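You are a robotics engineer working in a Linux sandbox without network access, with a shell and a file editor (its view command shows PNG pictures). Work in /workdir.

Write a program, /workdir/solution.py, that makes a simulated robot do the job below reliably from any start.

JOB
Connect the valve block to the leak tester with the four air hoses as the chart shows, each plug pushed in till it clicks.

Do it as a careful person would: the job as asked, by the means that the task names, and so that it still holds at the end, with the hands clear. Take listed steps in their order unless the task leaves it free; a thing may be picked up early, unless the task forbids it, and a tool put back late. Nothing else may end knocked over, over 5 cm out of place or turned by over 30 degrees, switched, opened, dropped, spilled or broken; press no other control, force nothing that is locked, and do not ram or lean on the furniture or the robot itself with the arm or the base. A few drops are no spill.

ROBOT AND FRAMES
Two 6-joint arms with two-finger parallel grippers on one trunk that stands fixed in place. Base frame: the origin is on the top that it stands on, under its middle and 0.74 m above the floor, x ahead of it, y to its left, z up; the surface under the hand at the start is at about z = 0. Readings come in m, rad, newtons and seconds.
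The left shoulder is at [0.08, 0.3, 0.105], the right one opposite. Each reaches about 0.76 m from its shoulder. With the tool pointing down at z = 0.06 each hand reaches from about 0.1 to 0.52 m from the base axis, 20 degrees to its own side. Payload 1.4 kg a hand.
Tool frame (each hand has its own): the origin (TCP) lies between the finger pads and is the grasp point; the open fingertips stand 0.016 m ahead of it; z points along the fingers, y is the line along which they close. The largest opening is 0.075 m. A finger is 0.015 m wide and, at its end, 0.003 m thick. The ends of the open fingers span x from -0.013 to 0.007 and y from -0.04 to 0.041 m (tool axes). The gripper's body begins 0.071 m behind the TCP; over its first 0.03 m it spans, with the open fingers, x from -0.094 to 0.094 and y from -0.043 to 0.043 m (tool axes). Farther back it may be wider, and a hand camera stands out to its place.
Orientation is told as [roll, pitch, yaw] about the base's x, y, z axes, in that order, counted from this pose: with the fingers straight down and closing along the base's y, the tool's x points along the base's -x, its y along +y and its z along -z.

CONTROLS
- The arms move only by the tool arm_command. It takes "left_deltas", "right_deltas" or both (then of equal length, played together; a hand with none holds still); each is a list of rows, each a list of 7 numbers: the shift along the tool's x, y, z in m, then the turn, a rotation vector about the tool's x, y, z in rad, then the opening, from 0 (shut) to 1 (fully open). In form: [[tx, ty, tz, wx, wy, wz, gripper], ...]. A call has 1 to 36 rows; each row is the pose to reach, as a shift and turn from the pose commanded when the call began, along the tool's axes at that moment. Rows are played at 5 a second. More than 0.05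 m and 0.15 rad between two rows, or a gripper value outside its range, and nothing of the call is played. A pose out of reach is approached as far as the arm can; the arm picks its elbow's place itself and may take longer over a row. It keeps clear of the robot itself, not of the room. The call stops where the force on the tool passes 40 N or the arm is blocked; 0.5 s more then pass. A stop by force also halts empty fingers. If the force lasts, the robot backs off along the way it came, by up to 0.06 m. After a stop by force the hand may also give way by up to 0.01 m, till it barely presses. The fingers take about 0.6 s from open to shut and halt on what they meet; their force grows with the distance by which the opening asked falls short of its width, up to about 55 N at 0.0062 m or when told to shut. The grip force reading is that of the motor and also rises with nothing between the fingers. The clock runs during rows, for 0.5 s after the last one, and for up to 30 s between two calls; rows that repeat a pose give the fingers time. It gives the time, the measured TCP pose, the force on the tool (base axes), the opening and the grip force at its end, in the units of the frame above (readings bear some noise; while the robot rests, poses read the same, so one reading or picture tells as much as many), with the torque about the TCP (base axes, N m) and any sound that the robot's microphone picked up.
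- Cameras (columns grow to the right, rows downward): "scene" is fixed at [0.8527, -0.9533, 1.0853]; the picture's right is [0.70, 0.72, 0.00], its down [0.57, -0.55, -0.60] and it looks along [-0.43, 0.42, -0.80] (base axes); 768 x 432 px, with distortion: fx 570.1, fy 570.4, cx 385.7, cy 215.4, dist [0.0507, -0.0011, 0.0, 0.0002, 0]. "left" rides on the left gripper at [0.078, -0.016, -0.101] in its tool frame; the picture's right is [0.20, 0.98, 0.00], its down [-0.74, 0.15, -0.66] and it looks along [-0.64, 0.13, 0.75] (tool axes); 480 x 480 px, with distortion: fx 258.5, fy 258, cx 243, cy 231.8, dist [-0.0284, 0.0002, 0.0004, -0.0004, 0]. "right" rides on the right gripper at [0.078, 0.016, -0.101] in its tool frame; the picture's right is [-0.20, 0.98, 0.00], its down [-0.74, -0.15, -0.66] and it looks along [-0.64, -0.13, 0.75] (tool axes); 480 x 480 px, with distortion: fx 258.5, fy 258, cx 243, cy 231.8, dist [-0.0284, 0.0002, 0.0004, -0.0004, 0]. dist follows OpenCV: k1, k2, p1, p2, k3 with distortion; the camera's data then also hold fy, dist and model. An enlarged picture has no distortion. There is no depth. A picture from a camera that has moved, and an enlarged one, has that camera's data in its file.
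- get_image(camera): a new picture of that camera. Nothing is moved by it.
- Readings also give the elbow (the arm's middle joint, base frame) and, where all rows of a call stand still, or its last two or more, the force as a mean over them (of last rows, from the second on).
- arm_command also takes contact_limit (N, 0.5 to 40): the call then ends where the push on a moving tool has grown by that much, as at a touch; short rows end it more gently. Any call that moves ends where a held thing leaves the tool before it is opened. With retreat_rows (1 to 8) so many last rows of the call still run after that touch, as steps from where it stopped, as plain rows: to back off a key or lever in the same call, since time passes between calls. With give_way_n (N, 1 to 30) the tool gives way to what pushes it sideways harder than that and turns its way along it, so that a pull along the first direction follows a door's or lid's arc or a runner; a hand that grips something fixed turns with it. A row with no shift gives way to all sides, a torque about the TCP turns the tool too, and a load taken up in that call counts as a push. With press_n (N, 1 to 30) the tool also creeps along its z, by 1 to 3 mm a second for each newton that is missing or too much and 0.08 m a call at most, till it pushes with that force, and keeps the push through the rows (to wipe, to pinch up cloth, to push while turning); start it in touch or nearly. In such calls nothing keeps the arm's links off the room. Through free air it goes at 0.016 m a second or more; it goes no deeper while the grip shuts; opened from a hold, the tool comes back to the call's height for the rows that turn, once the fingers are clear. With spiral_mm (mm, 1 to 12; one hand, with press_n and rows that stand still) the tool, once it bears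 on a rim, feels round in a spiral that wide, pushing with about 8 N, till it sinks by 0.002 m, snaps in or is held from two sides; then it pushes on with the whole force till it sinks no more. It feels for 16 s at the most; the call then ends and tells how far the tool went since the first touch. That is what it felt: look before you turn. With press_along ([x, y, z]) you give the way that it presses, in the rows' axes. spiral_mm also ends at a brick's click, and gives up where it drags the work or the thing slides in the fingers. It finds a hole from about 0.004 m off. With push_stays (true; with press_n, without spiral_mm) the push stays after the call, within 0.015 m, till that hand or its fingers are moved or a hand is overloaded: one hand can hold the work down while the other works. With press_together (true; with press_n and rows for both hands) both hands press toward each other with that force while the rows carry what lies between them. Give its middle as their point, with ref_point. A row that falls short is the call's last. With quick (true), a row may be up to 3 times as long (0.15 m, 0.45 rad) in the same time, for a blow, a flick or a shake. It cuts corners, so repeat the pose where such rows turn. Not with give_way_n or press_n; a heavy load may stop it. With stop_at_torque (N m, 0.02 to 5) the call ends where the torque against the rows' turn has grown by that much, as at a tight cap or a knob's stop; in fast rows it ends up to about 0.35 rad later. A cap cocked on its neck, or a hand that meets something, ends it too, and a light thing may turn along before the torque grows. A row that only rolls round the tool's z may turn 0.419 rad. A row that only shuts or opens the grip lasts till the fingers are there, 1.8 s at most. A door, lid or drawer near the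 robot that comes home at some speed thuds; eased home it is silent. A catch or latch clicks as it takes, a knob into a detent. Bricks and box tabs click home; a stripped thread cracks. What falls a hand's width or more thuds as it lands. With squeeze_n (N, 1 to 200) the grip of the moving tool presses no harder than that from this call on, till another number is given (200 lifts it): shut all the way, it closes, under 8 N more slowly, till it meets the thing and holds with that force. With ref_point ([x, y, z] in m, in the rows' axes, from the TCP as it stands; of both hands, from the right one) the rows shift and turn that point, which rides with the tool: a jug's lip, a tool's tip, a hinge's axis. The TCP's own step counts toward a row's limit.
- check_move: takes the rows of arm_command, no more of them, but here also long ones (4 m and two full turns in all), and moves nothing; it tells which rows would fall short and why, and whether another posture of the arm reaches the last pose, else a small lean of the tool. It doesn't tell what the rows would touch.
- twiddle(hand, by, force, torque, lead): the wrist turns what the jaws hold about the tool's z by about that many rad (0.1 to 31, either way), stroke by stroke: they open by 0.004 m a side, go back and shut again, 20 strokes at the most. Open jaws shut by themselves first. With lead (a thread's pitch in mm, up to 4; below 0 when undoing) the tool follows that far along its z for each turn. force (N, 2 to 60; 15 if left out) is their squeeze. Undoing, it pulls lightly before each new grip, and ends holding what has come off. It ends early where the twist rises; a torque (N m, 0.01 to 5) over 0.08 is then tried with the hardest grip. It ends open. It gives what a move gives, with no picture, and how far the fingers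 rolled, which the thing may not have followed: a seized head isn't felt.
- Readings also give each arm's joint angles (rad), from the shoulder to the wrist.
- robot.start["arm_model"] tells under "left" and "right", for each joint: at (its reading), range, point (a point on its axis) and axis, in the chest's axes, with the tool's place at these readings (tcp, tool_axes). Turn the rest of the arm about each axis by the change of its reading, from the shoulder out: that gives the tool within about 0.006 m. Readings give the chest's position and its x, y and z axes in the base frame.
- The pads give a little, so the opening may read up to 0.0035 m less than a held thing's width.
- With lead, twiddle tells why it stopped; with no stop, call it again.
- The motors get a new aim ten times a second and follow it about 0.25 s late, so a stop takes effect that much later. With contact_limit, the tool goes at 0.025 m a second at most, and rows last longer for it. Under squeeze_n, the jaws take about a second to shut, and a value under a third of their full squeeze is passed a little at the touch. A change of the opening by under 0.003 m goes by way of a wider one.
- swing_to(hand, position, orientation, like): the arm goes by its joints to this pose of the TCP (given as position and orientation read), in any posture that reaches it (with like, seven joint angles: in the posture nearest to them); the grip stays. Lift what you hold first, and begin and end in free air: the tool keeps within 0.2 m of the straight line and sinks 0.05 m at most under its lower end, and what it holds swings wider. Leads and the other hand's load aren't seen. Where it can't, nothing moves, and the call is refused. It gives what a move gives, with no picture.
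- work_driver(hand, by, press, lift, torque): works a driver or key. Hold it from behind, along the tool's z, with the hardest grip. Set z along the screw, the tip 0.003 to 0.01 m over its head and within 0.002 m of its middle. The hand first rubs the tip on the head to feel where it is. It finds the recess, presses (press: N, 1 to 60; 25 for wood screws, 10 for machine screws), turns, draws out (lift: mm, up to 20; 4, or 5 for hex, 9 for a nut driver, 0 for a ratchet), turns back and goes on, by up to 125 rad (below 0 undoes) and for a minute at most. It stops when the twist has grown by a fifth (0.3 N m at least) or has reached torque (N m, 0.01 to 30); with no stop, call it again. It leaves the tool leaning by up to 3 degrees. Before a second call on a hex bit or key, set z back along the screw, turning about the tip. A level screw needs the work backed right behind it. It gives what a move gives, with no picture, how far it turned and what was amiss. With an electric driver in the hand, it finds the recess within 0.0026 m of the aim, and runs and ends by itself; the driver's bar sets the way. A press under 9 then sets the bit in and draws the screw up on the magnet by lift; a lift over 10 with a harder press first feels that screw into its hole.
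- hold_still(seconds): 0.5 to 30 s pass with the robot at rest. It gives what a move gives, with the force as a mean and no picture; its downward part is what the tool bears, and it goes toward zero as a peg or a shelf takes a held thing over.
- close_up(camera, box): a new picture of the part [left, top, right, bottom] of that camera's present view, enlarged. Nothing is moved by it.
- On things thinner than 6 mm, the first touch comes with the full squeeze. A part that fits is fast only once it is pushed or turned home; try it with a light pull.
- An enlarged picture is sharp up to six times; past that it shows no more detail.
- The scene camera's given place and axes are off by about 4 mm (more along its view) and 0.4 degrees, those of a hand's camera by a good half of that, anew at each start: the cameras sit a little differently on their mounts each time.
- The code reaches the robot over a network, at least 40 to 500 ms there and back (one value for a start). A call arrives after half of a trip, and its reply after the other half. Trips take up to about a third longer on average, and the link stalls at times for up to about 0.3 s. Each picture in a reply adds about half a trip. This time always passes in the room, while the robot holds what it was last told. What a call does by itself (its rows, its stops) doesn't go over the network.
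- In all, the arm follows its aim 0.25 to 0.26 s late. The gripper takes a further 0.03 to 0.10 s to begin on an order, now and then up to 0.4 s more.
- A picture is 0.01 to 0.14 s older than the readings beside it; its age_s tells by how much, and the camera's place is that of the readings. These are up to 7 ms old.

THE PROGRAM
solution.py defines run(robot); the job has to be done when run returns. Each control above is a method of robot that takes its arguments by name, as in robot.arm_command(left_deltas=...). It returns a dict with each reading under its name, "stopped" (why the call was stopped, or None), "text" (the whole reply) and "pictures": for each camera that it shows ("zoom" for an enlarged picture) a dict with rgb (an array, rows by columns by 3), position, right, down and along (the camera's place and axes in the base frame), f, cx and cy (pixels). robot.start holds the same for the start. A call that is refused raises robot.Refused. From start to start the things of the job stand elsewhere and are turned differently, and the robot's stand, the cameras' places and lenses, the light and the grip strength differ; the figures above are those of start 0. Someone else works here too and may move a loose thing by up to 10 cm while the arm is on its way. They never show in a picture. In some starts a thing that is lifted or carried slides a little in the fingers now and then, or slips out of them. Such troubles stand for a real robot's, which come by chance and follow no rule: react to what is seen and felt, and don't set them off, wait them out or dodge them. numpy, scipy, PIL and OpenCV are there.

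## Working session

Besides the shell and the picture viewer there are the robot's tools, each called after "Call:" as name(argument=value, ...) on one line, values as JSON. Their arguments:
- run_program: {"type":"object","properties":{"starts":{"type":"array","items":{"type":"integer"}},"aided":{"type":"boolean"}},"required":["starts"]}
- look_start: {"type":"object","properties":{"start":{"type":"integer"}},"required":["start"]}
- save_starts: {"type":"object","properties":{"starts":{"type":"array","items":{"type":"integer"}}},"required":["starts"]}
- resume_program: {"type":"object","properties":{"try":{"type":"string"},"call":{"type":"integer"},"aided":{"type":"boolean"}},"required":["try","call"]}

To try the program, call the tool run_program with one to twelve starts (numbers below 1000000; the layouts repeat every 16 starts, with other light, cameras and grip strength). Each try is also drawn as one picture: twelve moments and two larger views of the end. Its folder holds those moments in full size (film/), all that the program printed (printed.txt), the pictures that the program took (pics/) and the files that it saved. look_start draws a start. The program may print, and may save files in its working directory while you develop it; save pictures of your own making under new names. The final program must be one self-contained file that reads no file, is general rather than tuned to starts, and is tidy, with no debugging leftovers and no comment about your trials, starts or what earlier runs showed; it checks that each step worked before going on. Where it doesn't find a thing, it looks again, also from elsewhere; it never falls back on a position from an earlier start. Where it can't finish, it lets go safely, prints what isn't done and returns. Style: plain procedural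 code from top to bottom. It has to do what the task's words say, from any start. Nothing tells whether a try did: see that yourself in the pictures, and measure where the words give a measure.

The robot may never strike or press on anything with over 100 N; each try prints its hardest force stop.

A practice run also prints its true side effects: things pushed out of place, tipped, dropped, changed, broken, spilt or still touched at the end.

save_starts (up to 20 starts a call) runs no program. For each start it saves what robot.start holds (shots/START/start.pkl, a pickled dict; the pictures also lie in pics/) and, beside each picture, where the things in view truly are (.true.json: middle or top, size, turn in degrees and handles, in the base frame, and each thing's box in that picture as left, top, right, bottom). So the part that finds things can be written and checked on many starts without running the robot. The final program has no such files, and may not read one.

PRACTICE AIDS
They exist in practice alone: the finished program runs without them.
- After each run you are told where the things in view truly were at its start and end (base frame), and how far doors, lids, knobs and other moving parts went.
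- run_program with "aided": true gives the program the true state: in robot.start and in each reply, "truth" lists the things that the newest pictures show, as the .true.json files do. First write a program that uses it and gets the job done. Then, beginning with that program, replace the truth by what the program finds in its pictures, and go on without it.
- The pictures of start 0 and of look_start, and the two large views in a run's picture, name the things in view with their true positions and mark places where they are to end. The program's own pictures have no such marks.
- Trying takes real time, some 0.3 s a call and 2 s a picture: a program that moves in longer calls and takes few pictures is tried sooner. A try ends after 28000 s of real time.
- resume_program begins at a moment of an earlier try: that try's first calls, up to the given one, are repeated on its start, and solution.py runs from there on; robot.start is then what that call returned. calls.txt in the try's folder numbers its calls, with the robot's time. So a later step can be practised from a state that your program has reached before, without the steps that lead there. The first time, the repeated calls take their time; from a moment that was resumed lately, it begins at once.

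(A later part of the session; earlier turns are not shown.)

```bash
cd /workdir/dev; cut -c1-140 p0_labels.py | head -40; cat p3_vision.py p4_scene.py
```

```text
# Outlines of the label strips on top of the units, as x, y pairs in hundredths of a millimetre.
LABELS = {
    "valve": [
        [-2296, 9200, -496, 9200, -496, -9200, -2296, -9200],
        [-2024, -7328, -774, -7338, -755, -7323, -750, -7167, -779, -7128, -1679, -7103, -1807, -7088, -1989, -7088,
         -2019, -7079, -2043, -7093, -2053, -7113, -2053, -7299],
        [-2028, 7358, -1846, 7362, -1817, 7387, -1812, 7480, -1802, 7504, -1783, 7519, -769, 7529, -750, 7544, -740,
         7597, -745, 7749, -769, 7769, -1797, 7778, -1812, 7803, -1812, 7901, -1837, 7935, -2038, 7935, -2058, 7901,
         -2058, 7387],
        [-2024, 6442, -1310, 6462, -769, 6462, -750, 6482, -750, 6658, -769, 6682, -1065, 6677, -2033, 6697, -2053,
         6682, -2058, 6472],
        [-2033, 5836, -1930, 5836, -1886, 5845, -1674, 5845, -1640, 5860, -774, 5865, -755, 5885, -750, 5987, -755,
         6340, -774, 6354, -917, 6354, -932, 6345, -937, 6139, -951, 6095, -986, 6075, -1532, 6075, -1620, 6085, -1856,
         6080, -2033, 6090, -2058, 6061, -2053, 5855],
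        [-2033, 3531, -1837, 3545, -794, 3555, -774, 3570, -765, 3604, -765, 3736, -784, 3771, -1251, 3771, -1281,
         3800, -1301, 3986, -1325, 4035, -1409, 4103, -1468, 4128, -1571, 4138, -1832, 4133, -1930, 4103, -2009, 4040,
         -2038, 3986, -2058, 3898, -2058, 3570],
        [-1817, 3864, -1783, 3903, -1743, 3917, -1645, 3922, -1576, 3912, -1522, 3873, -1507, 3844, -1507, 3800, -1542,
         3771, -1802, 3771, -1827, 3795],
        [-2033, 2415, -779, 2435, -760, 2469, -765, 2616, -794, 2640, -1369, 2635, -1483, 2650, -1497, 2669, -1419,
         2704, -1296, 2718, -1040, 2777, -789, 2811, -765, 2846, -765, 2997, -774, 3022, -824, 3041, -1084, 3071,
         -1345, 3129, -1463, 3144, -1512, 3169, -1483, 3188, -1404, 3203, -789, 3208, -765, 3242, -769, 3394, -784,
         3408, -1851, 3408, -2033, 3418, -2058, 3389, -2058, 3076, -2048, 3036, -2028, 3017, -1522, 2963, -1438, 2939,
         -1399, 2904, -1438, 2885, -1542, 2865, -1940, 2826, -2038, 2806, -2058, 2772, -2058, 2444, -2048, 2425],
        [-2024, 1099, -1797, 1108, -779, 1108, -760, 1138, -760, 1593, -779, 1656, -760, 1696, -765, 1877, -789, 1896,
         -956, 1911, -976, 1945, -976, 2043, -946, 2082, -794, 2097, -769, 2116, -769, 2307, -794, 2322, -1178, 2278,
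         -1433, 2263, -2038, 2205, -2058, 2180, -2058, 1803, -2028, 1769, -883, 1671, -828, 1661, -809, 1647, -863,
         1627, -937, 1627, -956, 1608, -961, 1407, -976, 1363, -996, 1348, -2033, 1353, -2058, 1324, -2058, 1133,
         -2048, 1113],
        [-1650, 1999, -1566, 2024, -1217, 2063, -1187, 2058, -1168, 2028, -1168, 1960, -1192, 1926, -1571, 1955, -1635,
         1970, -1655, 1984],
        [-2033, -1549, -1837, -1549, -1817, -1524, -1812, -1431, -1787, -1392, -765, -1397, -740, -1358, -745, -1167,
         -774, -1143, -1763, -1138, -1797, -1128, -1807, -1113, -1817, -1006, -1832, -981, -2038, -976, -2058, -1011,
         -2058, -1515],
        [-2024, -2273, -765, -2278, -740, -2229, -740, -2077, -760, -2038, -1079, -2033, -1192, -2014, -1197, -1999,
         -1138, -1970, -765, -1896, -740, -1862, -745, -1666, -769, -1642, -2033, -1622, -2058, -1661, -2058, -1852,
         -2043, -1877, -1787, -1882, -1640, -1906, -1640, -1916, -1714, -1945, -1886, -1965, -2028, -1994, -2058,
         -2043, -2053, -2244],
        [-2033, -2899, -774, -2914, -740, -2875, -745, -2410, -769, -2381, -966, -2386, -981, -2410, -986, -2611,
         -1010, -2650, -1055, -2655, -1256, -2650, -1276, -2640, -1296, -2586, -1301, -2420, -1335, -2395, -1512,
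# ---------------------------------------------------------------- pictures

def look(bot, camera, box=None):
    """A new picture, with the camera's place corrected as far as its error is known."""
    if box is None:
        reply = call(bot, "get_image", camera=camera)
    else:
        reply = call(bot, "close_up", camera=camera, box=[float(edge) for edge in box])
    pic = next(iter(reply["pictures"].values()))
    position, axes = camera_pose(pic)
    if camera in HANDS:
        tool = chained((position, axes), bot["mount"][camera])
        note_pose(bot, camera, tool)
        position, axes = chained(bot["pose"][camera], relative((position, axes), tool))
    else:
        position = position + bot["scene shift"]
    bot["picture"] = dict(pic, position=position, right=axes[:, 0], down=axes[:, 1], along=axes[:, 2])
    return bot["picture"]


def zoom_on(bot, camera, pic, points):
    """An enlarged picture of that part of pic which shows the points."""
    pixels, size = project(pic, points), np.array(pic["rgb"].shape[1::-1])
    span = np.clip(np.ptp(pixels, axis=0), size / 6, size)
    low = np.clip((pixels.min(0) + pixels.max(0) - span) / 2, 0, size - span)
    return look(bot, camera, [*low, *(low + span)])


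def box_corners(low, high):
    return np.array(list(itertools.product(*zip(low, high))))


def project(pic, points):
    local = (np.asarray(points, float) - pic["position"]) @ camera_axes(pic)
    xy = local[..., :2] / np.maximum(local[..., 2:], 1e-4)
    if "dist" in pic:
        k1, k2, p1, p2 = pic["dist"][:4]
        x, y = xy[..., 0], xy[..., 1]
        r2 = np.minimum(x * x + y * y, 4)
        radial = 1 + k1 * r2 + k2 * r2 * r2
        xy = np.stack([x * radial + 2 * p1 * x * y + p2 * (r2 + 2 * x * x),
                       y * radial + p1 * (r2 + 2 * y * y) + 2 * p2 * x * y], -1)
    return xy * [pic["f"], pic.get("fy", pic["f"])] + [pic["cx"], pic["cy"]]


def at_height(pic, pixels, height):
    """Where the rays through the pixels meet a level plane."""
    xy = (np.asarray(pixels, float) - [pic["cx"], pic["cy"]]) / [pic["f"], pic.get("fy", pic["f"])]
    if "dist" in pic:
        xy = xy / (1 + pic["dist"][0] * np.sum(xy * xy, -1, keepdims=True))
    rays = np.concatenate([xy, np.ones_like(xy[..., :1])], -1) @ camera_axes(pic).T
    return pic["position"] + rays * (height - pic["position"][2]) / np.minimum(rays[..., 2:], -1e-3)


def sample(image, pixels):
    """The image's values at an array of pixels of any shape."""
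    flat = np.asarray(pixels, np.float32).reshape(1, -1, 2)
    parts = [cv2.remap(image, flat[:, k:k + 30000], None, cv2.INTER_LINEAR, borderMode=cv2.BORDER_REPLICATE)
             for k in range(0, flat.shape[1], 30000)]
    return np.hstack(parts).reshape(np.shape(pixels)[:-1] + image.shape[2:])


def in_view(pic, pixels, margin=2):
    height, width = pic["rgb"].shape[:2]
    return np.all((pixels > margin) & (pixels < np.array([width, height]) - 1 - margin), axis=-1)


def behind_box(eye, points, low, high):
    """Which of the points a box hides from the eye."""
    rays = points - eye + 1e-9
    bounds = (low - eye) / rays, (high - eye) / rays
    enters, leaves = np.minimum(*bounds).max(-1), np.maximum(*bounds).min(-1)
    return (enters < leaves) & (leaves > 0) & (enters < 1)


def edge_samples(segments, step):
    """Points and tangents along line segments."""
    points, tangents = [], []
    for a, b in segments:
        count = max(1, int(np.linalg.norm(b - a) / step))
        points += [a + (b - a) * (k + 0.5) / count for k in range(count)]
        tangents += [unit(b - a)] * count
    return np.array(points), np.array(tangents)


def edge_normals(pic, points, tangents):
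    pixels = project(pic, points)
    along = project(pic, points + 1e-4 * tangents) - pixels
    along /= np.linalg.norm(along, axis=-1, keepdims=True)
    return pixels, np.stack([-along[..., 1], along[..., 0]], -1)


def fit_edges(pic, image, edges, pose, reaches, firmness):
    """Move a pose till its model edges lie on the picture's. Returns the pose and the share of edges that do.

    In a grey image the edges must be brighter to their right; in a colour image any step counts.
    firmness holds the turns about the pose's own axes near where they began.
    """
    origin, axes = pose
    for reach in reaches:
        points = placed((origin, axes), edges[0])
        pixels, normals = edge_normals(pic, points, edges[1] @ axes.T)
        seen = in_view(pic, pixels, reach + 2)
        if seen.sum() < 30:
            return pose, 0.0
        points, pixels, normals = points[seen], pixels[seen], normals[seen]
        offsets = np.arange(-reach - 1, reach + 1.1, 0.5)
        profile = sample(image, pixels[:, None] + offsets[None, :, None] * normals[:, None])
        slope, offsets = profile[:, 2:] - profile[:, :-2], offsets[1:-1]
        slope = slope if slope.ndim == 2 else np.linalg.norm(slope, axis=-1)
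        best = np.argmax(slope * (1 - 0.3 * (offsets / reach) ** 2), axis=1)
        peak = slope[np.arange(len(best)), best]
        crest = np.maximum(slope - 0.6 * peak[:, None], 0) * (np.abs(offsets - offsets[best, None]) <= 2)
        found = crest @ offsets / (crest.sum(1) + 1e-9)
        clear = (peak > 0.35 * np.median(peak)) & (np.abs(offsets[best]) < reach)
        middle = points.mean(0)
        moves = [np.broadcast_to(axis, points.shape) for axis in np.eye(3)]
        moves += [np.cross(axis, points - middle) for axis in axes.T]
        J = np.array([np.sum((project(pic, points + 1e-5 * move) - pixels) * normals, 1) / 1e-5 for move in moves]
                     + [np.ones(len(points))]).T      # the last unknown: by how much blur shifts all edges
        prior = np.diag([1e3, 1e3, 1e3, *firmness, 1 if image.ndim == 2 else 1e6])
        turned = np.r_[0, 0, 0, turn_of(pose[1].T @ axes), 0]
        weight = clear * 1.0
        for _ in range(5):
            step = np.linalg.solve((J.T * weight) @ J + prior, (J.T * weight) @ found - prior @ turned)
            miss = found - J @ step
            weight = clear / (1 + (miss / (0.2 * reach)) ** 2)
        spin = turn(axes @ step[3:6])
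        origin, axes = middle + step[:3] + spin @ (origin - middle), spin @ axes
    return (origin, axes), np.mean(clear & (np.abs(miss) < 0.35 * reaches[-1]))


# ---------------------------------------------------------------- the labels on the units

LABEL_HEIGHT = 0.037   # of the strip on top of a unit, over its ports


def label_outlines(name, shift=0.0):
    """Outlines of the strip and its print, in the unit's frame: from the middle of its ports, x out of its face."""
    return [np.c_[np.reshape(outline, (-1, 2)) * 1e-5 + [0, shift], np.full(len(outline) // 2, LABEL_HEIGHT)]
            for outline in LABELS[name]]


def outline_edges(outlines, step):
    return edge_samples([pair for outline in outlines for pair in zip(outline, np.roll(outline, -1, 0))], step)


def draw_outlines(outlines, cell, x_range, y_range):
    """A strip as it reads, in cells of that size: rows along the unit's x, columns along its y."""
    corner = np.array([y_range[0], x_range[0]])
    size = np.round(np.array([x_range[1] - x_range[0], y_range[1] - y_range[0]]) / cell).astype(int)
    fine = np.zeros(size * 4, np.uint8)
    cv2.fillPoly(fine, [np.round(((outline[:, 1::-1] - corner) * 4 / cell - 0.5) * 16).astype(np.int32)
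                        for outline in outlines], 255, shift=4)
    return cv2.resize(fine, None, fx=0.25, fy=0.25, interpolation=cv2.INTER_AREA).astype(np.float32)


def search_label(pic, outlines, pose, y_range, cell, spread, yaws, rises):
    """Rough poses near pose, best first, at which that stretch of the label matches the picture."""
    grey = pic["rgb"].astype(np.float32).mean(2)
    x_range = (-0.023 - 6 * cell, -0.005 + 6 * cell)
    template = cv2.GaussianBlur(draw_outlines(outlines, cell, x_range, y_range), (0, 0), 1.5)
    y, x = np.meshgrid(np.arange(y_range[0] - spread, y_range[1] + spread, cell) + cell / 2,
                       np.arange(x_range[0] - spread, x_range[1] + spread, cell) + cell / 2)
    grid = np.stack([x, y, np.full_like(x, LABEL_HEIGHT)], -1)
    pivot = np.array([np.mean(x_range), np.mean(y_range), LABEL_HEIGHT])
    matches = []
    for rise, yaw in itertools.product(rises, yaws):
        axes = pose[1] @ turn(UP * yaw)
        origin = placed(pose, pivot) - axes @ pivot + UP * rise
        view = cv2.GaussianBlur(sample(grey, project(pic, placed((origin, axes), grid))), (0, 0), 1.5)
        scores = cv2.matchTemplate(view, template, cv2.TM_CCOEFF_NORMED)
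        for _ in range(2):
            _, score, _, (column, row) = cv2.minMaxLoc(scores)
            matches.append((score, (origin + axes @ [row * cell - spread, column * cell - spread, 0], axes)))
            cv2.circle(scores, (column, row), int(0.015 / cell), -1, -1)
    return [match[1] for match in sorted(matches, key=lambda match: -match[0])]


def fit_label(pic, outlines, pose, boxes=()):
    """fit_edges for a label, leaving out what the boxes hide and what is seen at a grazing angle."""
    points, tangents = outline_edges(outlines, 0.0006)
    eye = relative(camera_pose(pic), pose)[0]
    steepness = (eye[2] - LABEL_HEIGHT) / np.linalg.norm(points - eye, axis=1)
    shown = steepness > min(0.35, 0.6 * steepness.max())
    for low, high in boxes:
        shown &= ~behind_box(eye, points, np.array(low), np.array(high))
    sharp = cv2.GaussianBlur(pic["rgb"].astype(np.float32).mean(2), (0, 0), 0.7)
    return fit_edges(pic, sharp, (points[shown], tangents[shown]), pose, (8, 6, 4, 3, 2, 2), (20, 20, 20))


def find_label(pic, name, pose, near):
    """Pose of a unit as a hand camera's data make it appear, or None. It is expected at pose, the hand at near."""
    outlines, boxes = label_outlines(name), UNIT_BOXES[name][1:]
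    centre = np.clip(((0.6 * near + 0.4 * pic["position"] - pose[0]) @ pose[1])[1], -0.06, 0.06)
    fits = [fit_label(pic, outlines, pose, boxes)]
    for tilt in (0, 0.1, -0.1):
        if max(share for _, share in fits) < 0.88:
            guesses = search_label(pic, outlines, (pose[0], pose[1] @ turn(AHEAD * tilt)),
                                   (max(-0.1, centre - 0.06), min(0.1, centre + 0.06)), 0.0005, 0.04,
                                   np.arange(-0.15, 0.16, 0.05), np.arange(-0.018, 0.02, 0.006))
            fits += [fit_label(pic, outlines, guess, boxes) for guess in guesses[:3]]
    found, share = max(fits, key=lambda fit: fit[1])
    return found if share > 0.8 else None


# ---------------------------------------------------------------- plugs

PLUG_FLATS = 0.01475    # across its eight-sided body, between the middles of the bevels
PLUG_BODY = 0.0256
PLUG_TIP = 0.015
TIP_RADIUS = 0.0031


def plug_corners():
    """Corners of the body's front face. A plug's frame lies in that face, x along the tip, z down."""
    angles = np.pi / 8 + np.arange(8) * np.pi / 4
    return PLUG_FLATS / 2 / np.cos(np.pi / 8) * np.stack([0 * angles, np.sin(angles), -np.cos(angles)], -1)


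def plug_edges(eye):
    """The edges of a gripped plug that show from eye, given in the plug's frame."""
    corners, side = plug_corners(), unit(np.cross(eye, AHEAD))
    facing = [unit(corners[k - 1] + corners[k]) @ unit(eye - corners[k]) > 0.1 for k in range(8)]
    segments = [(s * side * TIP_RADIUS + AHEAD * 0.002, s * side * TIP_RADIUS + AHEAD * 0.011) for s in (-1, 1)]
    for k in range(8):
        a, b = 0.9 * corners[k - 1] + 0.1 * corners[k], 0.1 * corners[k - 1] + 0.9 * corners[k]
        if (a + b) @ eye > 0 or abs((a + b) @ side) / 2 > TIP_RADIUS + 0.001:
            segments.append((a, b))
        if facing[k]:
            segments.append((a - AHEAD * PLUG_BODY, b - AHEAD * PLUG_BODY))
        sides_seen = int(facing[k]) + int(facing[(k + 1) % 8])
        if sides_seen:
            segments.append((corners[k] - AHEAD * 0.001, corners[k] - AHEAD * (0.012 if sides_seen == 2 else 0.005)))
    return edge_samples(segments, 0.0008)


def find_held_plug(pic, tool, pitch):
    """Pose of the gripped plug in the tool's frame, and the share of its edges seen; pitch is the expected one."""
    image = np.sqrt(pic["rgb"].astype(np.float32) + 4)
    soft, sharp = cv2.GaussianBlur(image, (0, 0), 2.5), cv2.GaussianBlur(image, (0, 0), 1.2)
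    places = placed(tool, np.mgrid[0.004:0.026:7e-4, -0.003:0.0031:1e-3, 0.001:0.0181:7e-4].reshape(3, -1).T)
    guesses = []
    for tilt, spin in itertools.product(pitch + np.arange(-0.3, 0.31, 0.1), (-0.26, 0, 0.26)):
        axes = tool[1] @ turn([0, tilt, 0]) @ turn([spin, 0, 0])
        edges = plug_edges((pic["position"] - placed(tool, [0.015, 0, 0.008])) @ axes)
        points = places[:, None] + edges[0][::3] @ axes.T
        pixels, normals = project(pic, points), edge_normals(pic, points[len(points) // 2], edges[1][::3] @ axes.T)[1]
        steps = np.linalg.norm(sample(soft, pixels + 2 * normals) - sample(soft, pixels - 2 * normals), axis=-1)
        score = np.minimum(steps, 1.5).mean(1)
        guesses.append((score.max(), edges, (places[score.argmax()], axes)))
    guesses.sort(key=lambda guess: -guess[0])
    fits = [fit_edges(pic, sharp, edges, pose, (8, 6, 4, 4), (300, 300, 1e4)) for _, edges, pose in guesses[:6]]
    pose, share = max(fits, key=lambda fit: fit[1])
    return relative(pose, tool), share


COLOURS = {"red": (2, 0.6), "yellow": (46, 0.6), "green": (138, 0.42), "blue": (220, 0.53)}   # hue, saturation
PLUG_HEIGHT = 0.0075    # of its axis, as it lies on the bench


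def colour_maps(pic):
    """For each hose colour, how much of it each pixel shows (0 to 1)."""
    rgb = cv2.GaussianBlur(pic["rgb"].astype(np.float32), (0, 0), 0.6)
    some = rgb[::4, ::4].reshape(-1, 3)
    greys = some[(np.ptp(some, axis=1) < 0.3 * some.max(1)) & (some.max(1) > 35)]
    if len(greys):
        white = np.median(greys, axis=0)
        rgb *= white.mean() / white
    chroma = (rgb @ np.array([1, -0.5 + 0.866j, -0.5 - 0.866j])) / (rgb.max(2) + 12)
    maps = {}
    for colour, (hue, saturation) in COLOURS.items():
        turned = chroma * np.exp(-1j * np.radians(hue)) / saturation
        off_hue = np.maximum(np.abs(turned.imag) - 0.15 * turned.real, 0)
        maps[colour] = np.clip(1.15 * (turned.real - 2 * off_hue) - 0.1, 0, 1).astype(np.float32)
    return maps


def pixels_per_metre(pic, points):
    return pic["f"] / np.maximum((points - pic["position"]) @ pic["along"], 0.02)


def without_glare(pic, image, point):
    """A colour map in which the stripes are filled that glare leaves on plugs about as far off as the point."""
    size = 2 * round(0.003 * pixels_per_metre(pic, point)) + 1
    return cv2.morphologyEx(image, cv2.MORPH_CLOSE, cv2.getStructuringElement(cv2.MORPH_ELLIPSE, (size, size)))


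def plug_outlines(pic, centre, heading):
    """Outlines in the picture of the body and of the first bit of hose, for a plug whose body lies at centre."""
    ahead, side = level(heading), level(heading + np.pi / 2)
    angles = np.linspace(0, 2 * np.pi, 12, endpoint=False)[:, None]
    ring = side * np.cos(angles) + UP * np.sin(angles)
    body = [centre + ahead * s * PLUG_BODY / 2 + ring * 0.0079 for s in (-1, 1)]
    hose = [centre - ahead * 0.023 + ring * 0.003, centre - ahead * 0.04 + ring * 0.003 - UP * 0.002]
    return [project(pic, np.vstack(part)) for part in (body, hose)]


def match_plug(pic, image, centre, headings, fineness):
    """The best match (score, centre, heading) of a lying plug within a centimetre of centre."""
    middle, zoom = project(pic, centre), fineness / pixels_per_metre(pic, centre)
    half, slack = int(0.04 * fineness), int(0.011 * fineness)
    offsets = np.arange(-half - slack, half + slack + 1) / zoom
    patch = sample(image, middle + np.stack(np.meshgrid(offsets, offsets), -1))
    best = (-1, centre, headings[0])
    for heading in headings:
        template = np.zeros((2 * half + 1, 2 * half + 1), np.uint8)
        body, hose = [cv2.convexHull(np.round(((outline - middle) * zoom + half) * 16).astype(np.int32))
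                      for outline in plug_outlines(pic, centre, heading)]
        cv2.fillConvexPoly(template, hose, 180, shift=4)
        cv2.fillConvexPoly(template, body, 255, shift=4)
        template = cv2.GaussianBlur(template.astype(np.float32), (0, 0), 0.0005 * fineness)
        _, score, _, place = cv2.minMaxLoc(cv2.matchTemplate(patch, template, cv2.TM_CCOEFF_NORMED))
        if score > best[0]:
            best = (score, at_height(pic, middle + (np.array(place) - slack) / zoom, centre[2]), heading)
    return best


def find_plugs(pic, image, places):
    """The plugs that lie at any of the places, best first: (score, centre of the body, heading of the tip)."""
    if not len(places):
        return []
    pixels = project(pic, places)
    circle = np.array([level(angle)[:2] for angle in np.arange(8) * np.pi / 4])
    rings = pixels[:, None] + circle * 0.005 * pixels_per_metre(pic, places)[:, None, None]
    thick = np.sort(sample(image, rings), axis=1)[:, 1:4].mean(1)
    plugs = []
    for _ in range(8):
        best = np.argmax(thick)
        if thick[best] < 0.45:
            break
        plug = match_plug(pic, image, places[best], np.radians(np.arange(0, 360, 15)), 1000)
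        plug = match_plug(pic, image, plug[1], plug[2] + np.radians(np.arange(-16, 17, 2)), 2500)
        if plug[0] > 0.6 and all(np.linalg.norm(plug[1] - other[1]) > 0.013 for other in plugs):
            plugs.append(plug)
        thick[np.linalg.norm(pixels - pixels[best], axis=1) < 0.016 * pixels_per_metre(pic, places[best])] = 0
    return sorted(plugs, key=lambda plug: -plug[0])


def bench_grid(low, high, height, step):
    x, y = np.meshgrid(np.arange(low[0], high[0], step), np.arange(low[1], high[1], step))
    return np.stack([x, y, np.full_like(x, height)], -1)


# ---------------------------------------------------------------- the units and the chart

BENCH = (-0.25, -1.05), (0.7, 0.6)
CHART_HEIGHT = 0.115    # of the middle of its coloured bars
CHART_LEAN = 0.52
CHART_ROWS = 0.0463 * np.array([-1.5, -0.5, 0.5, 1.5])
BAR_SIZE = (0.179, 0.027)
CHART_CELLS = {"valve": (-0.143, 0.023), "tester": (0.142, 0.029)}      # place across the chart, height of the print


def find_row(bot, camera):
    """Pose of the middle of the row of ports, as this camera's data make it appear, or None."""
    outlines = [outline for name, place in UNIT_PLACES.items() for outline in label_outlines(name, place)]
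    pic = look(bot, camera)
    centre = (np.array([0.35, -0.2, PORT_HEIGHT]), np.eye(3))
    best = (None, 0.72)
    tried = []
    for guess in search_label(pic, outlines, centre, (-0.23, 0.23), 0.002, 0.4, np.arange(-0.6, 0.61, 0.04), [0]):
        if len(tried) == 8 or best[1] > 0.8:
            break
        if all(np.linalg.norm(guess[0] - place) > 0.04 for place in tried):
            tried.append(guess[0])
            zoom = zoom_on(bot, camera, pic, placed(guess, box_corners((-0.06, -0.24, 0.037), (0.03, 0.24, 0.037))))
            closer = search_label(zoom, outlines, guess, (-0.215, 0.215), 0.0006, 0.04,
                                  np.arange(-0.12, 0.121, 0.015), np.arange(-0.018, 0.02, 0.009))
            for pose, share in (fit_label(zoom, outlines, rough) for rough in closer[:4]):
                if share > best[1] and abs(pose[0][2] - PORT_HEIGHT) < 0.035:
                    best = (pose, share)
    return best[0]


def levelled(pic, row):
    """The shift of the camera that brings the apparent row to its true height, and the row's pose after it."""
    ray = unit(row[0] - pic["position"])
    doubt = np.eye(3) + 2 * np.outer(ray, ray)      # distances along the view are the less certain
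    shift = doubt[2] / doubt[2, 2] * (PORT_HEIGHT - row[0][2])
    return shift, (row[0] + shift, turns(UP, heading_of(row[1][:, 1]) - np.pi / 2))


def chart_axes(heading):
    """Across the chart, down it and into it, for a chart that faces that way."""
    across = level(heading + np.pi / 2)
    down = level(heading) * np.sin(CHART_LEAN) - UP * np.cos(CHART_LEAN)
    return np.array([across, down, np.cross(across, down)]).T


def search_chart(pic):
    """The pose at which the picture best shows four bars of the hoses' colours."""
    colours = np.dstack(list(colour_maps(pic).values()))
    places = bench_grid(*BENCH, CHART_HEIGHT, 0.008)
    pixels = project(pic, places)
    near = cv2.dilate(colours, np.ones((3, 3)), iterations=int(0.05 * np.median(pixels_per_metre(pic, places))) + 8)
    places = places[in_view(pic, pixels) & (sample(near, pixels).min(-1) > 0.4)]
    spots = np.array([[across, down + off, 0] for down in CHART_ROWS for across, off in
                      ((-0.08, 0.008), (-0.05, -0.008), (0.05, 0.008), (0.08, -0.008), (-0.1, 0), (0.1, 0))])
    best = (1.2, None)
    for heading in np.radians(np.arange(0, 360, 8)) if len(places) else []:
        axes = chart_axes(heading)
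        shown = sample(colours, project(pic, places[:, None] + spots @ axes.T)).reshape(-1, 4, 6, 4)
        bars = shown[:, :, :4].mean(2) - shown[:, :, 4:].mean(2)
        score = np.minimum(bars.max(1).sum(1), bars.max(2).sum(1)) * ((places - pic["position"]) @ axes[:, 2] > 0)
        if score.max() > best[0]:
            best = (score.max(), (places[score.argmax()], axes))
    return best[1]


def match_print(pic, chart, name, row):
    """How well each port name of a unit matches the print in that row of the chart."""
    across, height = CHART_CELLS[name]
    cell, scores = 0.0008, []
    u, v = np.meshgrid(np.arange(-0.047, 0.047, cell) + across, np.arange(-0.018, 0.018, cell) + row)
    pixels = project(pic, placed(chart, np.stack([u, v, 0 * u], -1)))
    view = sample(pic["rgb"].astype(np.float32).mean(2), pixels)
    view[~in_view(pic, pixels)] = np.percentile(view, 75)
    strip, *letters = label_outlines(name)
    for place in PORT_PLACES:
        word = [outline for outline in letters if abs(outline[:, 1].mean() - place) < PORT_STEP / 2]
        low, high = np.vstack(word).min(0), np.vstack(word).max(0)
        size = cell * (high[0] - low[0]) / height
        half = 0.004 if name == "valve" else 0.008
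        image = draw_outlines([strip + [0.004, 0.01, 0] * np.sign(strip - strip.mean(0))] + word, size,
                              (low[0] - size, high[0] + size), (low[1] - half, high[1] + half))
        widths = [min(view.shape[1], int(image.shape[1] * stretch)) for stretch in (0.85, 0.92, 1, 1.08)]
        templates = [cv2.GaussianBlur(cv2.resize(image, (width, len(image))), (0, 0), 0.8) for width in widths]
        scores.append(max(cv2.matchTemplate(view, template, cv2.TM_CCOEFF_NORMED).max() for template in templates))
    return scores


def best_order(scores):
    """For each row its column, no column twice; None if another order fits nearly as well."""
    totals = sorted((sum(row[k] for row, k in zip(scores, order)), order)
                    for order in itertools.permutations(range(4)))
    return totals[-1][1] if totals[-1][0] > 2.2 and totals[-1][0] - totals[-2][0] > 0.15 else None


def read_chart(bot, camera):
    """The chart's pose and, for each colour, its port on each unit; either may be None."""
    pic = look(bot, camera)
    chart = search_chart(pic)
    if chart is None:
        return None, None
    zoom = zoom_on(bot, camera, pic, placed(chart, box_corners((-0.21, -0.11, 0), (0.21, 0.11, 0))))
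    colours = np.dstack(list(colour_maps(zoom).values()))
    bar = np.array([[-1, -1], [1, -1], [1, 1], [-1, 1]]) * BAR_SIZE / 2
    edges = outline_edges([np.c_[bar + [0, row], np.zeros(4)] for row in CHART_ROWS], 0.002)
    fitted, share = fit_edges(zoom, colours.max(2), edges, chart, (14, 10, 6, 4, 4), (20, 20, 20))
    if share < 0.5:
        return chart, None
    spots = [[[across, row, 0] for across in (-0.07, -0.05, 0.05, 0.07)] for row in CHART_ROWS]
    orders = [best_order(sample(colours, project(zoom, placed(fitted, spots))).mean(1))]
    orders += [best_order([match_print(zoom, fitted, name, row) for row in CHART_ROWS]) for name in PORTS]
    if None in orders:
        return chart, None
    return chart, {list(COLOURS)[colour]: {"valve": valve, "tester": tester} for colour, valve, tester in zip(*orders)}
```

```bash
cd /workdir/dev; cat p5_plan.py
```

```text
# ---------------------------------------------------------------- planning

PLUG_WIDTH = 0.015
HOSE_WIDTH = 0.0065
HOSE_LENGTH = 0.6
BENCH_EDGE = 0.315      # in front of the ports
HOSE_REACH = 0.5        # how far from its fastened end the free end of a hose is laid
FACE_AHEAD = 0.016      # of the TCP, for the front face of a well gripped plug
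GRIP_PITCH = 0.06
RELEASE_OPENING = 0.024
STAND_OFF = 0.04        # of a plug's tip before its port
HOVER = 0.05
PUSH = 18.0
PLUG_BOXES = [((0.0, -0.0075, -0.0075), (0.045, 0.0075, 0.0075)), ((0.045, -0.005, -0.015), (0.085, 0.005, 0.003))]
CHART_BOX = ((-0.21, -0.171, 0.0), (0.21, 0.129, 0.02))
WAYS = {"plug in": 0, "move plug": 1.8, "move hose": 3.5, "haul": 0}      # to get on with a job, and their costs
MAP_CELL = 0.002
MAP_AREA = np.array([[-0.1, -0.56], [0.37, 0.56]])      # where hoses are looked for, in the frame of the row


def shortfall(value, wanted):
    """0 where the value is as large as wanted, rising to 1 as it falls to zero."""
    return np.maximum(1 - value / wanted, 0) ** 2


def from_row(bot, points):
    """How far the points lie in front of the ports, and how far to the left of the row's middle."""
    local = (points - bot["row"][0]) @ bot["row"][1]
    return local[..., 0], local[..., 1]


def unit_pose(bot, name):
    return placed(bot["row"], SIDE * UNIT_PLACES[name]), bot["row"][1]


def port_pose(pose, index):
    return placed(pose, SIDE * PORT_PLACES[index]), pose[1]


def beside(aside, ports):
    """How far places along the row lie outside the stretch that the ports span."""
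    places = [UNIT_PLACES[name] + PORT_PLACES[index] for name, index in ports]
    return np.abs(aside - np.clip(aside, min(places), max(places))) if places else np.inf


def obstacles(bot):
    """Boxes round the chart, the units, and the plugs that are in with the first stretch of their hoses."""
    boxes = [(unit_pose(bot, name), *np.array(box)) for name in PORTS for box in UNIT_BOXES[name]] if bot["row"] else []
    boxes += [(port_pose(unit_pose(bot, name), index), *np.array(box))
              for name, index in bot["done"] for box in PLUG_BOXES]
    if bot["chart"]:
        boxes.append((bot["chart"], *np.array(CHART_BOX)))
    return boxes


def usual_tip(pitch):
    """Where the tip of a well gripped plug lies in the tool's frame."""
    return np.array([FACE_AHEAD, 0, 0.009]) + PLUG_TIP * np.array([np.cos(pitch), 0, np.sin(pitch)])


def plugging_pose(port, tip, pitch, roll, gap):
    """Tool pose that brings a plug's tip, given in the tool's frame, that far in front of a port."""
    R = port[1] @ tool_axes(np.pi, pitch, roll)
    return placed(port, AHEAD * gap) - R @ tip, R


def plan_plugging(bot, hand, name, index, pitch):
    """Cost and roll about the port's axis of the best way to push in a plug gripped at that pitch, or None."""
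    arm, port, rolls = bot["arm"][hand], port_pose(unit_pose(bot, name), index), np.radians(np.arange(-37.5, 31, 2.5))
    far, home = (inverse(arm, *plugging_pose(port, usual_tip(pitch), pitch, rolls, gap))
                 for gap in (STAND_OFF, -PLUG_TIP))
    room = np.minimum(slack(arm, far), slack(arm, home))
    headroom = slack(arm, lean(arm, home, port[0], port[1] @ AHEAD * -PUSH)) + 0.15
    clear = clearance(arm, np.array([far, home]), RELEASE_OPENING, obstacles(bot)).min(0) + 0.003
    cost = shortfall(room, 0.35) + shortfall(headroom, 0.3) + shortfall(clear, 0.012) + rolls ** 2
    cost[(room < 0.05) | (headroom < 0) | (clear < 0)] = np.inf
    return (cost.min(), rolls[cost.argmin()]) if np.isfinite(cost.min()) else None


def bench_pose(centre, R, opening):
    """Place of the TCP at which the fingers stand on the bench on both sides of centre."""
    ahead = FACE_AHEAD - PLUG_BODY / 2
    depth = (fingertip_drop(R, opening) - centre[..., 2] + ahead * R[..., 2, 0]) / -R[..., 2, 2]
    return centre - R[..., 0] * ahead - R[..., 2] * depth[..., None]


def on_map(bot, layer, points):
    """Values of a layer of the bench's map at the points."""
    return sample(layer, (np.stack(from_row(bot, points), -1) - MAP_AREA[0]) / MAP_CELL)


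def other_hoses(bot, colour):
    return np.max([layer for other, layer in bot["map"].items() if other != colour], axis=0)


def trace_hose(bot, colour, start):
    """Points along a hose, a centimetre apart, from near start to as far as the map shows it, also under others."""
    own = cv2.GaussianBlur(bot["map"][colour], (0, 0), 1)
    if own.max() < 0.3:
        return np.zeros((0, 3))
    passable = cv2.dilate(np.maximum(own, other_hoses(bot, colour)), np.ones((7, 7))) > 0.25
    passable |= bot["unseen"] & (cv2.dilate(own, np.ones((41, 41))) > 0.3)
    cells, shown = bot["cells"][passable], np.minimum(own[passable], 0.6)
    steps = KDTree(cells).sparse_distance_matrix(KDTree(cells), 2.3 * MAP_CELL, output_type="coo_matrix")
    steps.data /= 0.1 + shown[steps.row] * shown[steps.col] * 4
    first = np.argmin(np.linalg.norm(cells - start, axis=1) + (shown < 0.3))
    far, before = csgraph.dijkstra(steps.tocsr(), indices=first, return_predecessors=True)
    gain = np.zeros(len(cells))
    for k in np.argsort(far)[1:np.isfinite(far).sum()]:
        gain[k] = gain[before[k]] + shown[k] - 0.2
    path = [gain.argmax()]
    while path[-1] != first:
        path.append(before[path[-1]])
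    points = cells[path[::-1]]
    arcs = np.r_[0, np.cumsum(np.linalg.norm(np.diff(points, axis=0), axis=1))]
    return np.array([np.interp(np.arange(0, arcs[-1], 0.01), arcs, values) for values in points.T]).T


def fastened_at(bot, colour):
    """Where the hose leaves its plug that is in, or None."""
    return next((placed(port_pose(unit_pose(bot, name), index), AHEAD * 0.05)
                 for (name, index), fastened in bot["done"].items() if fastened == colour), None)


def spots_along(bot, colour, start):
    """Spots at which a hose can be gripped, as things that point to start and lie so far behind it."""
    points, spots = trace_hose(bot, colour, start), []
    for k in range(2, len(points) - 2, 2):
        if from_row(bot, points[k])[0] < BENCH_EDGE - 0.015 and on_map(bot, bot["map"][colour], points[k]) > 0.3:
            spots.append({"centre": points[k], "heading": heading_of(points[k - 2] - points[k + 2]), "colour": colour,
                          "width": HOSE_WIDTH, "behind": 0.01 * k + np.linalg.norm(points[0] - start)})
    return spots


def spots_behind(bot, colour, plug):
    """Spots of a hose behind its plug. For a plug that was not seen (None), they are found from the other end."""
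    ends = [end["centre"] for end in [plug] + bot["plugs"][colour] if end] + [fastened_at(bot, colour)]
    spots = [] if ends[0] is None else spots_along(bot, colour, ends[0])
    if not plug:
        spots = [dict(spot, heading=spot["heading"] + np.pi, behind=max(HOSE_LENGTH - spot["behind"], 0.04))
                 for spot in spots[::-1]]
    return [spot for spot in spots if 0.035 < spot["behind"] < 0.42]


def spots_at_edge(bot, colour, plug):
    """Spots of a hose just inside the bench's edge, if its end seems to hang over that.

    Such a hose arches, so it lies nearer to the camera than the map has it.
    """
    if plug and plug["score"] > 0.75 and from_row(bot, plug["centre"])[0] < BENCH_EDGE + 0.03:
        return []
    at_edge = (np.abs(from_row(bot, bot["cells"])[0] - (BENCH_EDGE - 0.014)) < 0.007) & (bot["map"][colour] > 0.4)
    if at_edge.sum() < 5:
        return []
    spots, eye = spots_along(bot, colour, bot["cells"][at_edge][at_edge.sum() // 2]), bot["mapped from"]
    outward = heading_of(bot["row"][1][:, 0])
    return [dict(spot, centre=spot["centre"] + (eye - spot["centre"]) * min(0.4 * spot["behind"], 0.025) / eye[2],
                 heading=outward + 0.6 * wrap(spot["heading"] - outward),
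                 hanging=HOSE_LENGTH - spots[-1]["behind"] + spot["behind"])
            for spot in spots if spot["behind"] < 0.15 and np.cos(spot["heading"] - outward) > -0.3]


def lying_on(bot, colour):
    """The colours of the hoses that lie across a loose one."""
    points = trace_hose(bot, colour, bot["plugs"][colour][0]["centre"]) if bot["plugs"][colour] else []
    if len(points) < 2:
        return []
    points = np.linspace(points[:-1], points[1:], 5, endpoint=False)
    gaps = on_map(bot, bot["map"][colour], points) < 0.15
    return [other for other in COLOURS if np.sum(gaps & (on_map(bot, bot["map"][other], points) > 0.5)) > 1]


def plan_grip(bot, hand, thing, way, flip):
    """The best way to take a thing (a plug, or a spot of a hose) off the bench, or None.

    flip is the heading of the hand's camera side, counted from that of the thing.
    """
    arm, is_plug = bot["arm"][hand], thing["width"] == PLUG_WIDTH
    if way == "plug in":
        choices = np.radians(np.arange(-25, 26, 5)), [GRIP_PITCH], np.radians(np.arange(-20, 21, 5))
    else:
        most_roll = 20 + 10 * (from_row(bot, thing["centre"])[0] < 0.06) if is_plug else 10
        choices = [np.radians(np.arange(-most, most + 1, step)) for most, step in ((40, 10), (35, 5), (most_roll, 5))]
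    askew, pitch, roll, play = combinations(*choices, [0.035, 0.05] if way == "haul" else [0.009, 0.016])
    R = tool_axes(thing["heading"] + flip + askew, pitch, roll)
    opening = thing["width"] / np.cos(askew) + 0.018 * np.abs(np.tan(askew)) + play
    position = bench_pose(thing["centre"], R, opening)
    q, above = inverse(arm, position, R), inverse(arm, position + UP * HOVER, R)
    room = np.minimum(slack(arm, q), slack(arm, above) + 0.1)
    cost = (askew / 0.45) ** 2 + (roll / 0.4) ** 2 + (pitch / 0.6) ** 2 + 2 * shortfall(room, 0.25) \
        + 0.4 * (play < play.max())
    best = [k for k in np.argsort(cost) if room[k] > 0.1][:2500 if is_plug else 600]
    if not best:
        return None
    boxes, clear = obstacles(bot), np.zeros(len(best))
    for size in np.unique(opening[best]):
        same = opening[best] == size
        clear[same] = clearance(arm, np.array([q[best][same], above[best][same]]), size, boxes).min(0)
    along, across = combinations(np.linspace(-0.008, 0.008, 5), np.linspace(-1, 1, 15))
    towards = heading_of(R[best, :, 1])[:, None]
    spots = thing["centre"] + level(towards) * (across * (opening[best, None] / 2 + 0.004))[..., None] \
        + level(towards + np.pi / 2) * along[:, None]
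    crowding = np.minimum(8 * on_map(bot, other_hoses(bot, thing["colour"]), spots).mean(1), 1)
    cost = np.where(clear > 0.005, cost[best] + 4 * shortfall(clear, 0.018) + 5 * crowding, np.inf)
    if not np.isfinite(cost.min()):
        return None
    k = best[cost.argmin()]
    return {"hand": hand, "thing": thing, "cost": cost.min(), "pose": (position[k], R[k]),
            "opening": opening[k], "flip": flip, "pitch": pitch[k]}


def strain(bot, job, centre, heading):
    """By how much the hose tends to turn the job's plug if that is laid so; nan where it cannot lie so."""
    own, anchor = plug_for(bot, job), fastened_at(bot, job[2])
    if anchor is None:
        ends = [plug["centre"] for plug in bot["plugs"][job[2]] if plug is not own]
        angle = wrap(heading_of(centre - ends[0]) - heading) if ends else 0 * heading
        return np.where(np.abs(angle) < 1.3, angle, np.nan)
    chord = (centre - anchor) * [1, 1, 0]
    length = np.linalg.norm(chord, axis=-1)
    angle = wrap(heading_of(chord) + np.sign(chord @ bot["row"][1][:, 1]) * (2.36 - 3.3 * length) - heading)
    return np.where((length < HOSE_REACH) & (length > 0.28) & (np.abs(angle) < 1.3), angle, np.nan)


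def handy_places(bot, job, shunned=()):
    """Centres and headings at which to lay a plug so that it can be taken for the job, and how awkward each is.

    It is to lie clear of the hoses that are in, and of those that will be in the shunned ports.
    """
    name, index, colour = job
    x, y, heading = combinations(np.arange(-0.04, 0.24, 0.02), np.arange(-0.36, 0.47, 0.015),
                                 np.radians(np.arange(0, 360, 20)))
    centre = placed(bot["row"], np.c_[x, y, 0 * x + PLUG_HEIGHT - PORT_HEIGHT])
    angle = strain(bot, job, centre, heading)
    x, y, heading, centre, angle = (values[np.isfinite(angle)] for values in (x, y, heading, centre, angle))
    cost, boxes = np.full(len(x), np.inf), obstacles(bot)
    for hand in HANDS:
        arm, plugging = bot["arm"][hand], plan_plugging(bot, hand, name, index, GRIP_PITCH)
        for roll, askew in itertools.product((0, -0.2, 0.2), (0, -0.25, 0.25)) if plugging else ():
            q = inverse(arm, centre + UP * 0.009, tool_axes(heading + 0.3 * angle + askew, GRIP_PITCH, roll))
            fits = slack(arm, q) > 0.1
            clear = clearance(arm, q[fits], RELEASE_OPENING, boxes)
            awkward = plugging[0] + (roll / 0.4) ** 2 + (askew / 0.3) ** 2 + 2 * shortfall(slack(arm, q[fits]), 0.35) \
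                + 3 * shortfall(clear, 0.025)
            cost[fits] = np.minimum(cost[fits], np.where(clear > 0, awkward, np.inf))
    scene, round_it = bot["robot"].start["pictures"]["scene"], centre + level(np.arange(4) * np.pi / 2)[:, None] * 0.025
    cost += 2 * np.mean(hidden(bot, scene, round_it) | ~in_view(scene, project(scene, round_it)), axis=0)
    free = cv2.distanceTransform((other_hoses(bot, colour) < 0.3).astype(np.uint8), cv2.DIST_L2, 3) * MAP_CELL
    axis = centre[:, None] + level(heading)[:, None] * np.linspace(-0.025, 0.025, 6)[:, None]
    from_ports = np.hypot(np.maximum(x, 0), np.maximum(np.abs(y) - 4 * PORT_STEP, 0))
    cost += 5 * shortfall(on_map(bot, free, axis).min(1), 0.035) + 0.15 * angle ** 2 + 3 * shortfall(from_ports, 0.12)
    cost += 15 * np.maximum(x - 0.12, 0)      # nearer the bench's edge
    cost += 3 * (y * np.sign(UNIT_PLACES[name]) < -PORT_STEP)      # before the other unit, or beyond it
    cost += 4 * shortfall(beside(y, [*bot["done"], *shunned]), 0.08)
    return [values[np.isfinite(cost)] for values in (centre, heading, cost)]


def peril(ahead):
    """How near the bench's edge things lie, at the most: 0 well clear of it, 1 at about a hand's width."""
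    return np.clip((np.max(ahead, initial=0) - 0.16) / 0.08, 0, 1.5)


def hose_peril(bot, colour):
    """The peril of a whole hose. It is greatest before the ports, where loops swing outward as they form."""
    ahead, aside = from_row(bot, bot["cells"][bot["map"][colour] > 0.5])
    return peril((ahead - 0.5 * np.maximum(np.abs(aside) - 0.22, 0))[ahead < BENCH_EDGE - 0.007])


def over(position, thing):
    """From where the hand comes down to lay a thing: the higher, the more hose trails from it."""
    return position + UP * (HOVER + 0.25 * thing["behind"])


def plan_laying(bot, grip, places):
    """Cost and tool poses of the best way to lay the gripped thing so that its plug lies at one of the places."""
    arm, thing = bot["arm"][grip["hand"]], grip["thing"]
    k, roll, tilt = combinations(np.argsort(places[2])[:2000 + int(15000 * thing["behind"])],
                                 np.radians([-36, -18, 0, 18, 36]), [-0.5, -0.25, 0, 0.25])
    centre, heading, cost = (values[k] for values in places)
    R = tool_axes(heading + grip["flip"], grip["pitch"] + tilt, roll)
    spot = centre - level(heading) * thing["behind"]
    height = 0.004 + 0.02 * np.abs(tilt[:, None]) + 0.08 * thing["behind"]
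    position = bench_pose(spot, R, thing["width"]) + UP * height
    q, above = inverse(arm, position, R), inverse(arm, over(position, thing), R)
    room, way = np.minimum(slack(arm, q), slack(arm, above) + 0.05), np.linalg.norm(spot - thing["centre"], axis=1)
    if thing["colour"] in bot["done"].values():
        chord = over(position, thing) - fastened_at(bot, thing["colour"])
        stretch = np.linalg.norm([chord * [1, 1, 0], chord], axis=-1) / (HOSE_LENGTH - thing["behind"])
        cost = cost + 100 * thing["behind"] ** 2 * np.maximum(0.75 - stretch[0], 0)      # a buckled hose springs back
        room[stretch[1] > 0.9] = 0
    twist = (q - inverse(arm, *grip["pose"])) @ [1, 0, 0, 0, 0, -1]
    cost = cost + shortfall(room, 0.2) + 0.8 * roll ** 2 + 2 * tilt ** 2 + 2 * way + 2 * shortfall(way, 0.04) \
        + 0.15 * twist ** 2 + (twist / 2) ** 6
    cost += 20 * np.maximum(-0.05 - from_row(bot, spot)[0], 0)      # the hose would be drawn across the units
    for end in (plug["centre"] for plug in bot["plugs"][thing["colour"]]):
        before, after = np.linalg.norm(end - thing["centre"]), np.linalg.norm(end - spot, axis=1)
        if before > 0.3:      # the hose's far end may be shoved off the bench, or dragged before the ports
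            (ahead, aside), dragged = from_row(bot, end), np.maximum(after - max(before, 0.58 - thing["behind"]), 0)
            cost += (8 + 25 * peril(ahead)) * np.maximum(before - after, 0)
            cost += 4 * np.clip(0.27 + dragged - abs(aside), 0, dragged)
    best = np.argsort(cost)
    best = best[room[best] > 0.05][:1500]
    if not len(best):
        return None
    clear = clearance(arm, np.array([q[best], above[best]]), RELEASE_OPENING, obstacles(bot)).min(0)
    cost = np.where(clear > 0.005, cost[best] + 2 * shortfall(clear, 0.015), np.inf)
    k = best[cost.argmin()]
    return (cost.min(), [(over(position[k], thing), R[k]), (position[k], R[k])]) if np.isfinite(cost.min()) else None


def plan_hauling(bot, grip, name):
    """Cost and tool poses for drawing a hanging end onto the bench: up, inward, then aside toward a unit."""
    arm, thing, side = bot["arm"][grip["hand"]], grip["thing"], np.sign(UNIT_PLACES[name])
    anchor = fastened_at(bot, thing["colour"])
    if anchor is None:      # a loose hose is lifted clear, turned along the row and drawn straight as it comes down
        anchor, wanted = placed(bot["row"], [0.13, from_row(bot, thing["centre"])[1], 0]), 1.85 * side
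        height = np.clip(thing["hanging"], 0.22, 0.33)
        shifts = height * np.array([[0, 0, 1], [0, 0.7 * side, 0.7], [0, side, 0]])
    else:
        leash, wanted = min(0.93 * np.linalg.norm(thing["centre"] - anchor), 0.25), 0
        shifts = leash * np.array([unit([0.15, 0, 1]), unit([0.3, 0.9 * side, 0.3]), unit([0.3, side, 0.15])])
    swing, pitch, roll = combinations(*[np.radians(np.arange(-60, 61, 15))] * 3)
    R = tool_axes(heading_of(grip["pose"][1][:, 0]) + wanted + swing, pitch, roll)
    total, poses = 0, []
    for position in placed((anchor, bot["row"][1]), shifts):
        q = inverse(arm, position, R)
        room, clear = slack(arm, q), clearance(arm, q, RELEASE_OPENING, obstacles(bot))
        cost = swing ** 2 + (pitch - grip["pitch"]) ** 2 + roll ** 2 + shortfall(room, 0.3) + shortfall(clear, 0.03)
        cost[(room < 0.05) | (clear < 0.008)] = np.inf
        total, poses = total + cost.min(), poses + [(position, R[cost.argmin()])]
    return (total, poses) if np.isfinite(total) else None


def plug_for(bot, job):
    """The loose plug that is to go into the job's port, or None where it was not seen."""
    name, _, colour = job
    plugs = bot["plugs"][colour]
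    if colour in bot["done"].values():
        return plugs[0] if plugs else None
    towards = [np.sign(UNIT_PLACES[name]) * from_row(bot, plug["centre"])[1] for plug in plugs]
    return plugs[np.argmax(towards)] if len(plugs) > 1 or sum(towards) > 0 else None


def postponement(bot, job, way, jobs):
    """The cost of taking this step before others.

    An end that was laid ready is plugged in next. A hose that is begun comes before a new one. Of new ones, the
    uppermost is first; then one near the bench's edge; then the one that the others least have to wind round.
    Of its two ends, that near the edge or before the ports is first.
    """
    colour, own, ends = job[2], plug_for(bot, job), bot["plugs"][job[2]]
    cost = (20 * max(0.7 - own["score"], 0) if own else 2) + 1.2 * bot["tries"].count((job, way))
    if bot["moved"]:
        cost += 3 * (job != bot["moved"]) + 3 * (colour != bot["moved"][2])
    if colour in bot["done"].values() or not ends:
        return cost
    ports = {name: index for name, index, other in jobs if other == colour}
    for name, index, other in (job for job in jobs if job[2] != colour):
        cost += 12 * (other in bot["done"].values()) + 1.2 * ((index - ports[name]) * UNIT_PLACES[name] < 0)
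        cost += 8 * (other in bot["across"][colour] and colour not in bot["across"][other])
    cost += min(8 * (max(bot["peril"][other] for _, _, other in jobs) ** 2 - bot["peril"][colour] ** 2), 10)
    for end in (plug for plug in ends if own and plug is not own):
        ahead, aside = from_row(bot, np.array([own["centre"], end["centre"]]))
        cost += 6 * max(peril(ahead[1]) ** 2 - peril(ahead[0]) ** 2 * (way != "plug in"), 0)
        cost += 30 * max(min(abs(aside[0]), 0.28) - abs(aside[1]), 0)
    return cost


def same_thing(thing, other):
    return thing["colour"] == other["colour"] and np.linalg.norm(thing["centre"] - other["centre"]) < 0.025


def things_to_grip(bot, job, way):
    plug = plug_for(bot, job)
    if way == "haul":
        return spots_at_edge(bot, job[2], plug)
    if way == "move hose":
        return spots_behind(bot, job[2], plug)
    return [plug] if plug and from_row(bot, plug["centre"])[0] < BENCH_EDGE - 0.01 else []


def plan_step(bot, jobs, steps, shunned=()):
    """The best of the steps, each a job and one of WAYS, with the grip and what follows it; or None."""
    best, places = (np.inf, None), {}
    for base, job, way in sorted((WAYS[way] + postponement(bot, job, way, jobs), job, way) for job, way in steps):
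        if base > best[0]:
            break
        flips = [0] if way == "plug in" else [0, np.pi]
        for thing, hand, flip in itertools.product(things_to_grip(bot, job, way), HANDS, flips):
            cost = base + 8 * thing["behind"] + 0.5 * bot["failed"].count((job, hand)) \
                + sum(same_thing(thing, missed) for missed in bot["missed"])
            grip = cost < best[0] and plan_grip(bot, hand, thing, way, flip)
            if not grip or cost + grip["cost"] >= best[0]:
                continue
            if way == "plug in":
                then = plan_plugging(bot, hand, *job[:2], GRIP_PITCH)
            elif way == "haul":
                then = plan_hauling(bot, grip, job[0])
            else:
                places[job] = places.get(job) or handy_places(bot, job, shunned)
                then = plan_laying(bot, grip, places[job])
            if then and cost + grip["cost"] + then[0] / 2 < best[0]:
                best = (cost + grip["cost"] + then[0] / 2, (job, way, grip, then[1]))
    return best[1]


def plan_clearing(bot, jobs, colour):
    """A step that lays aside a plug which the hose of that colour would hem in once it is connected, or None."""
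    ports, steps = [job[:2] for job in jobs if job[2] == colour], []
    for job in jobs:
        plug = plug_for(bot, job)
        if plug and plug["score"] > 0.75 and job[2] != colour and bot["tries"].count((job, "move plug")) < 2:
            ahead, aside = from_row(bot, plug["centre"])
            if np.hypot(max(ahead - 0.04, 0), beside(aside, ports)) < 0.064:
                steps.append((job, "move plug"))
    return plan_step(bot, jobs, steps, ports)
```

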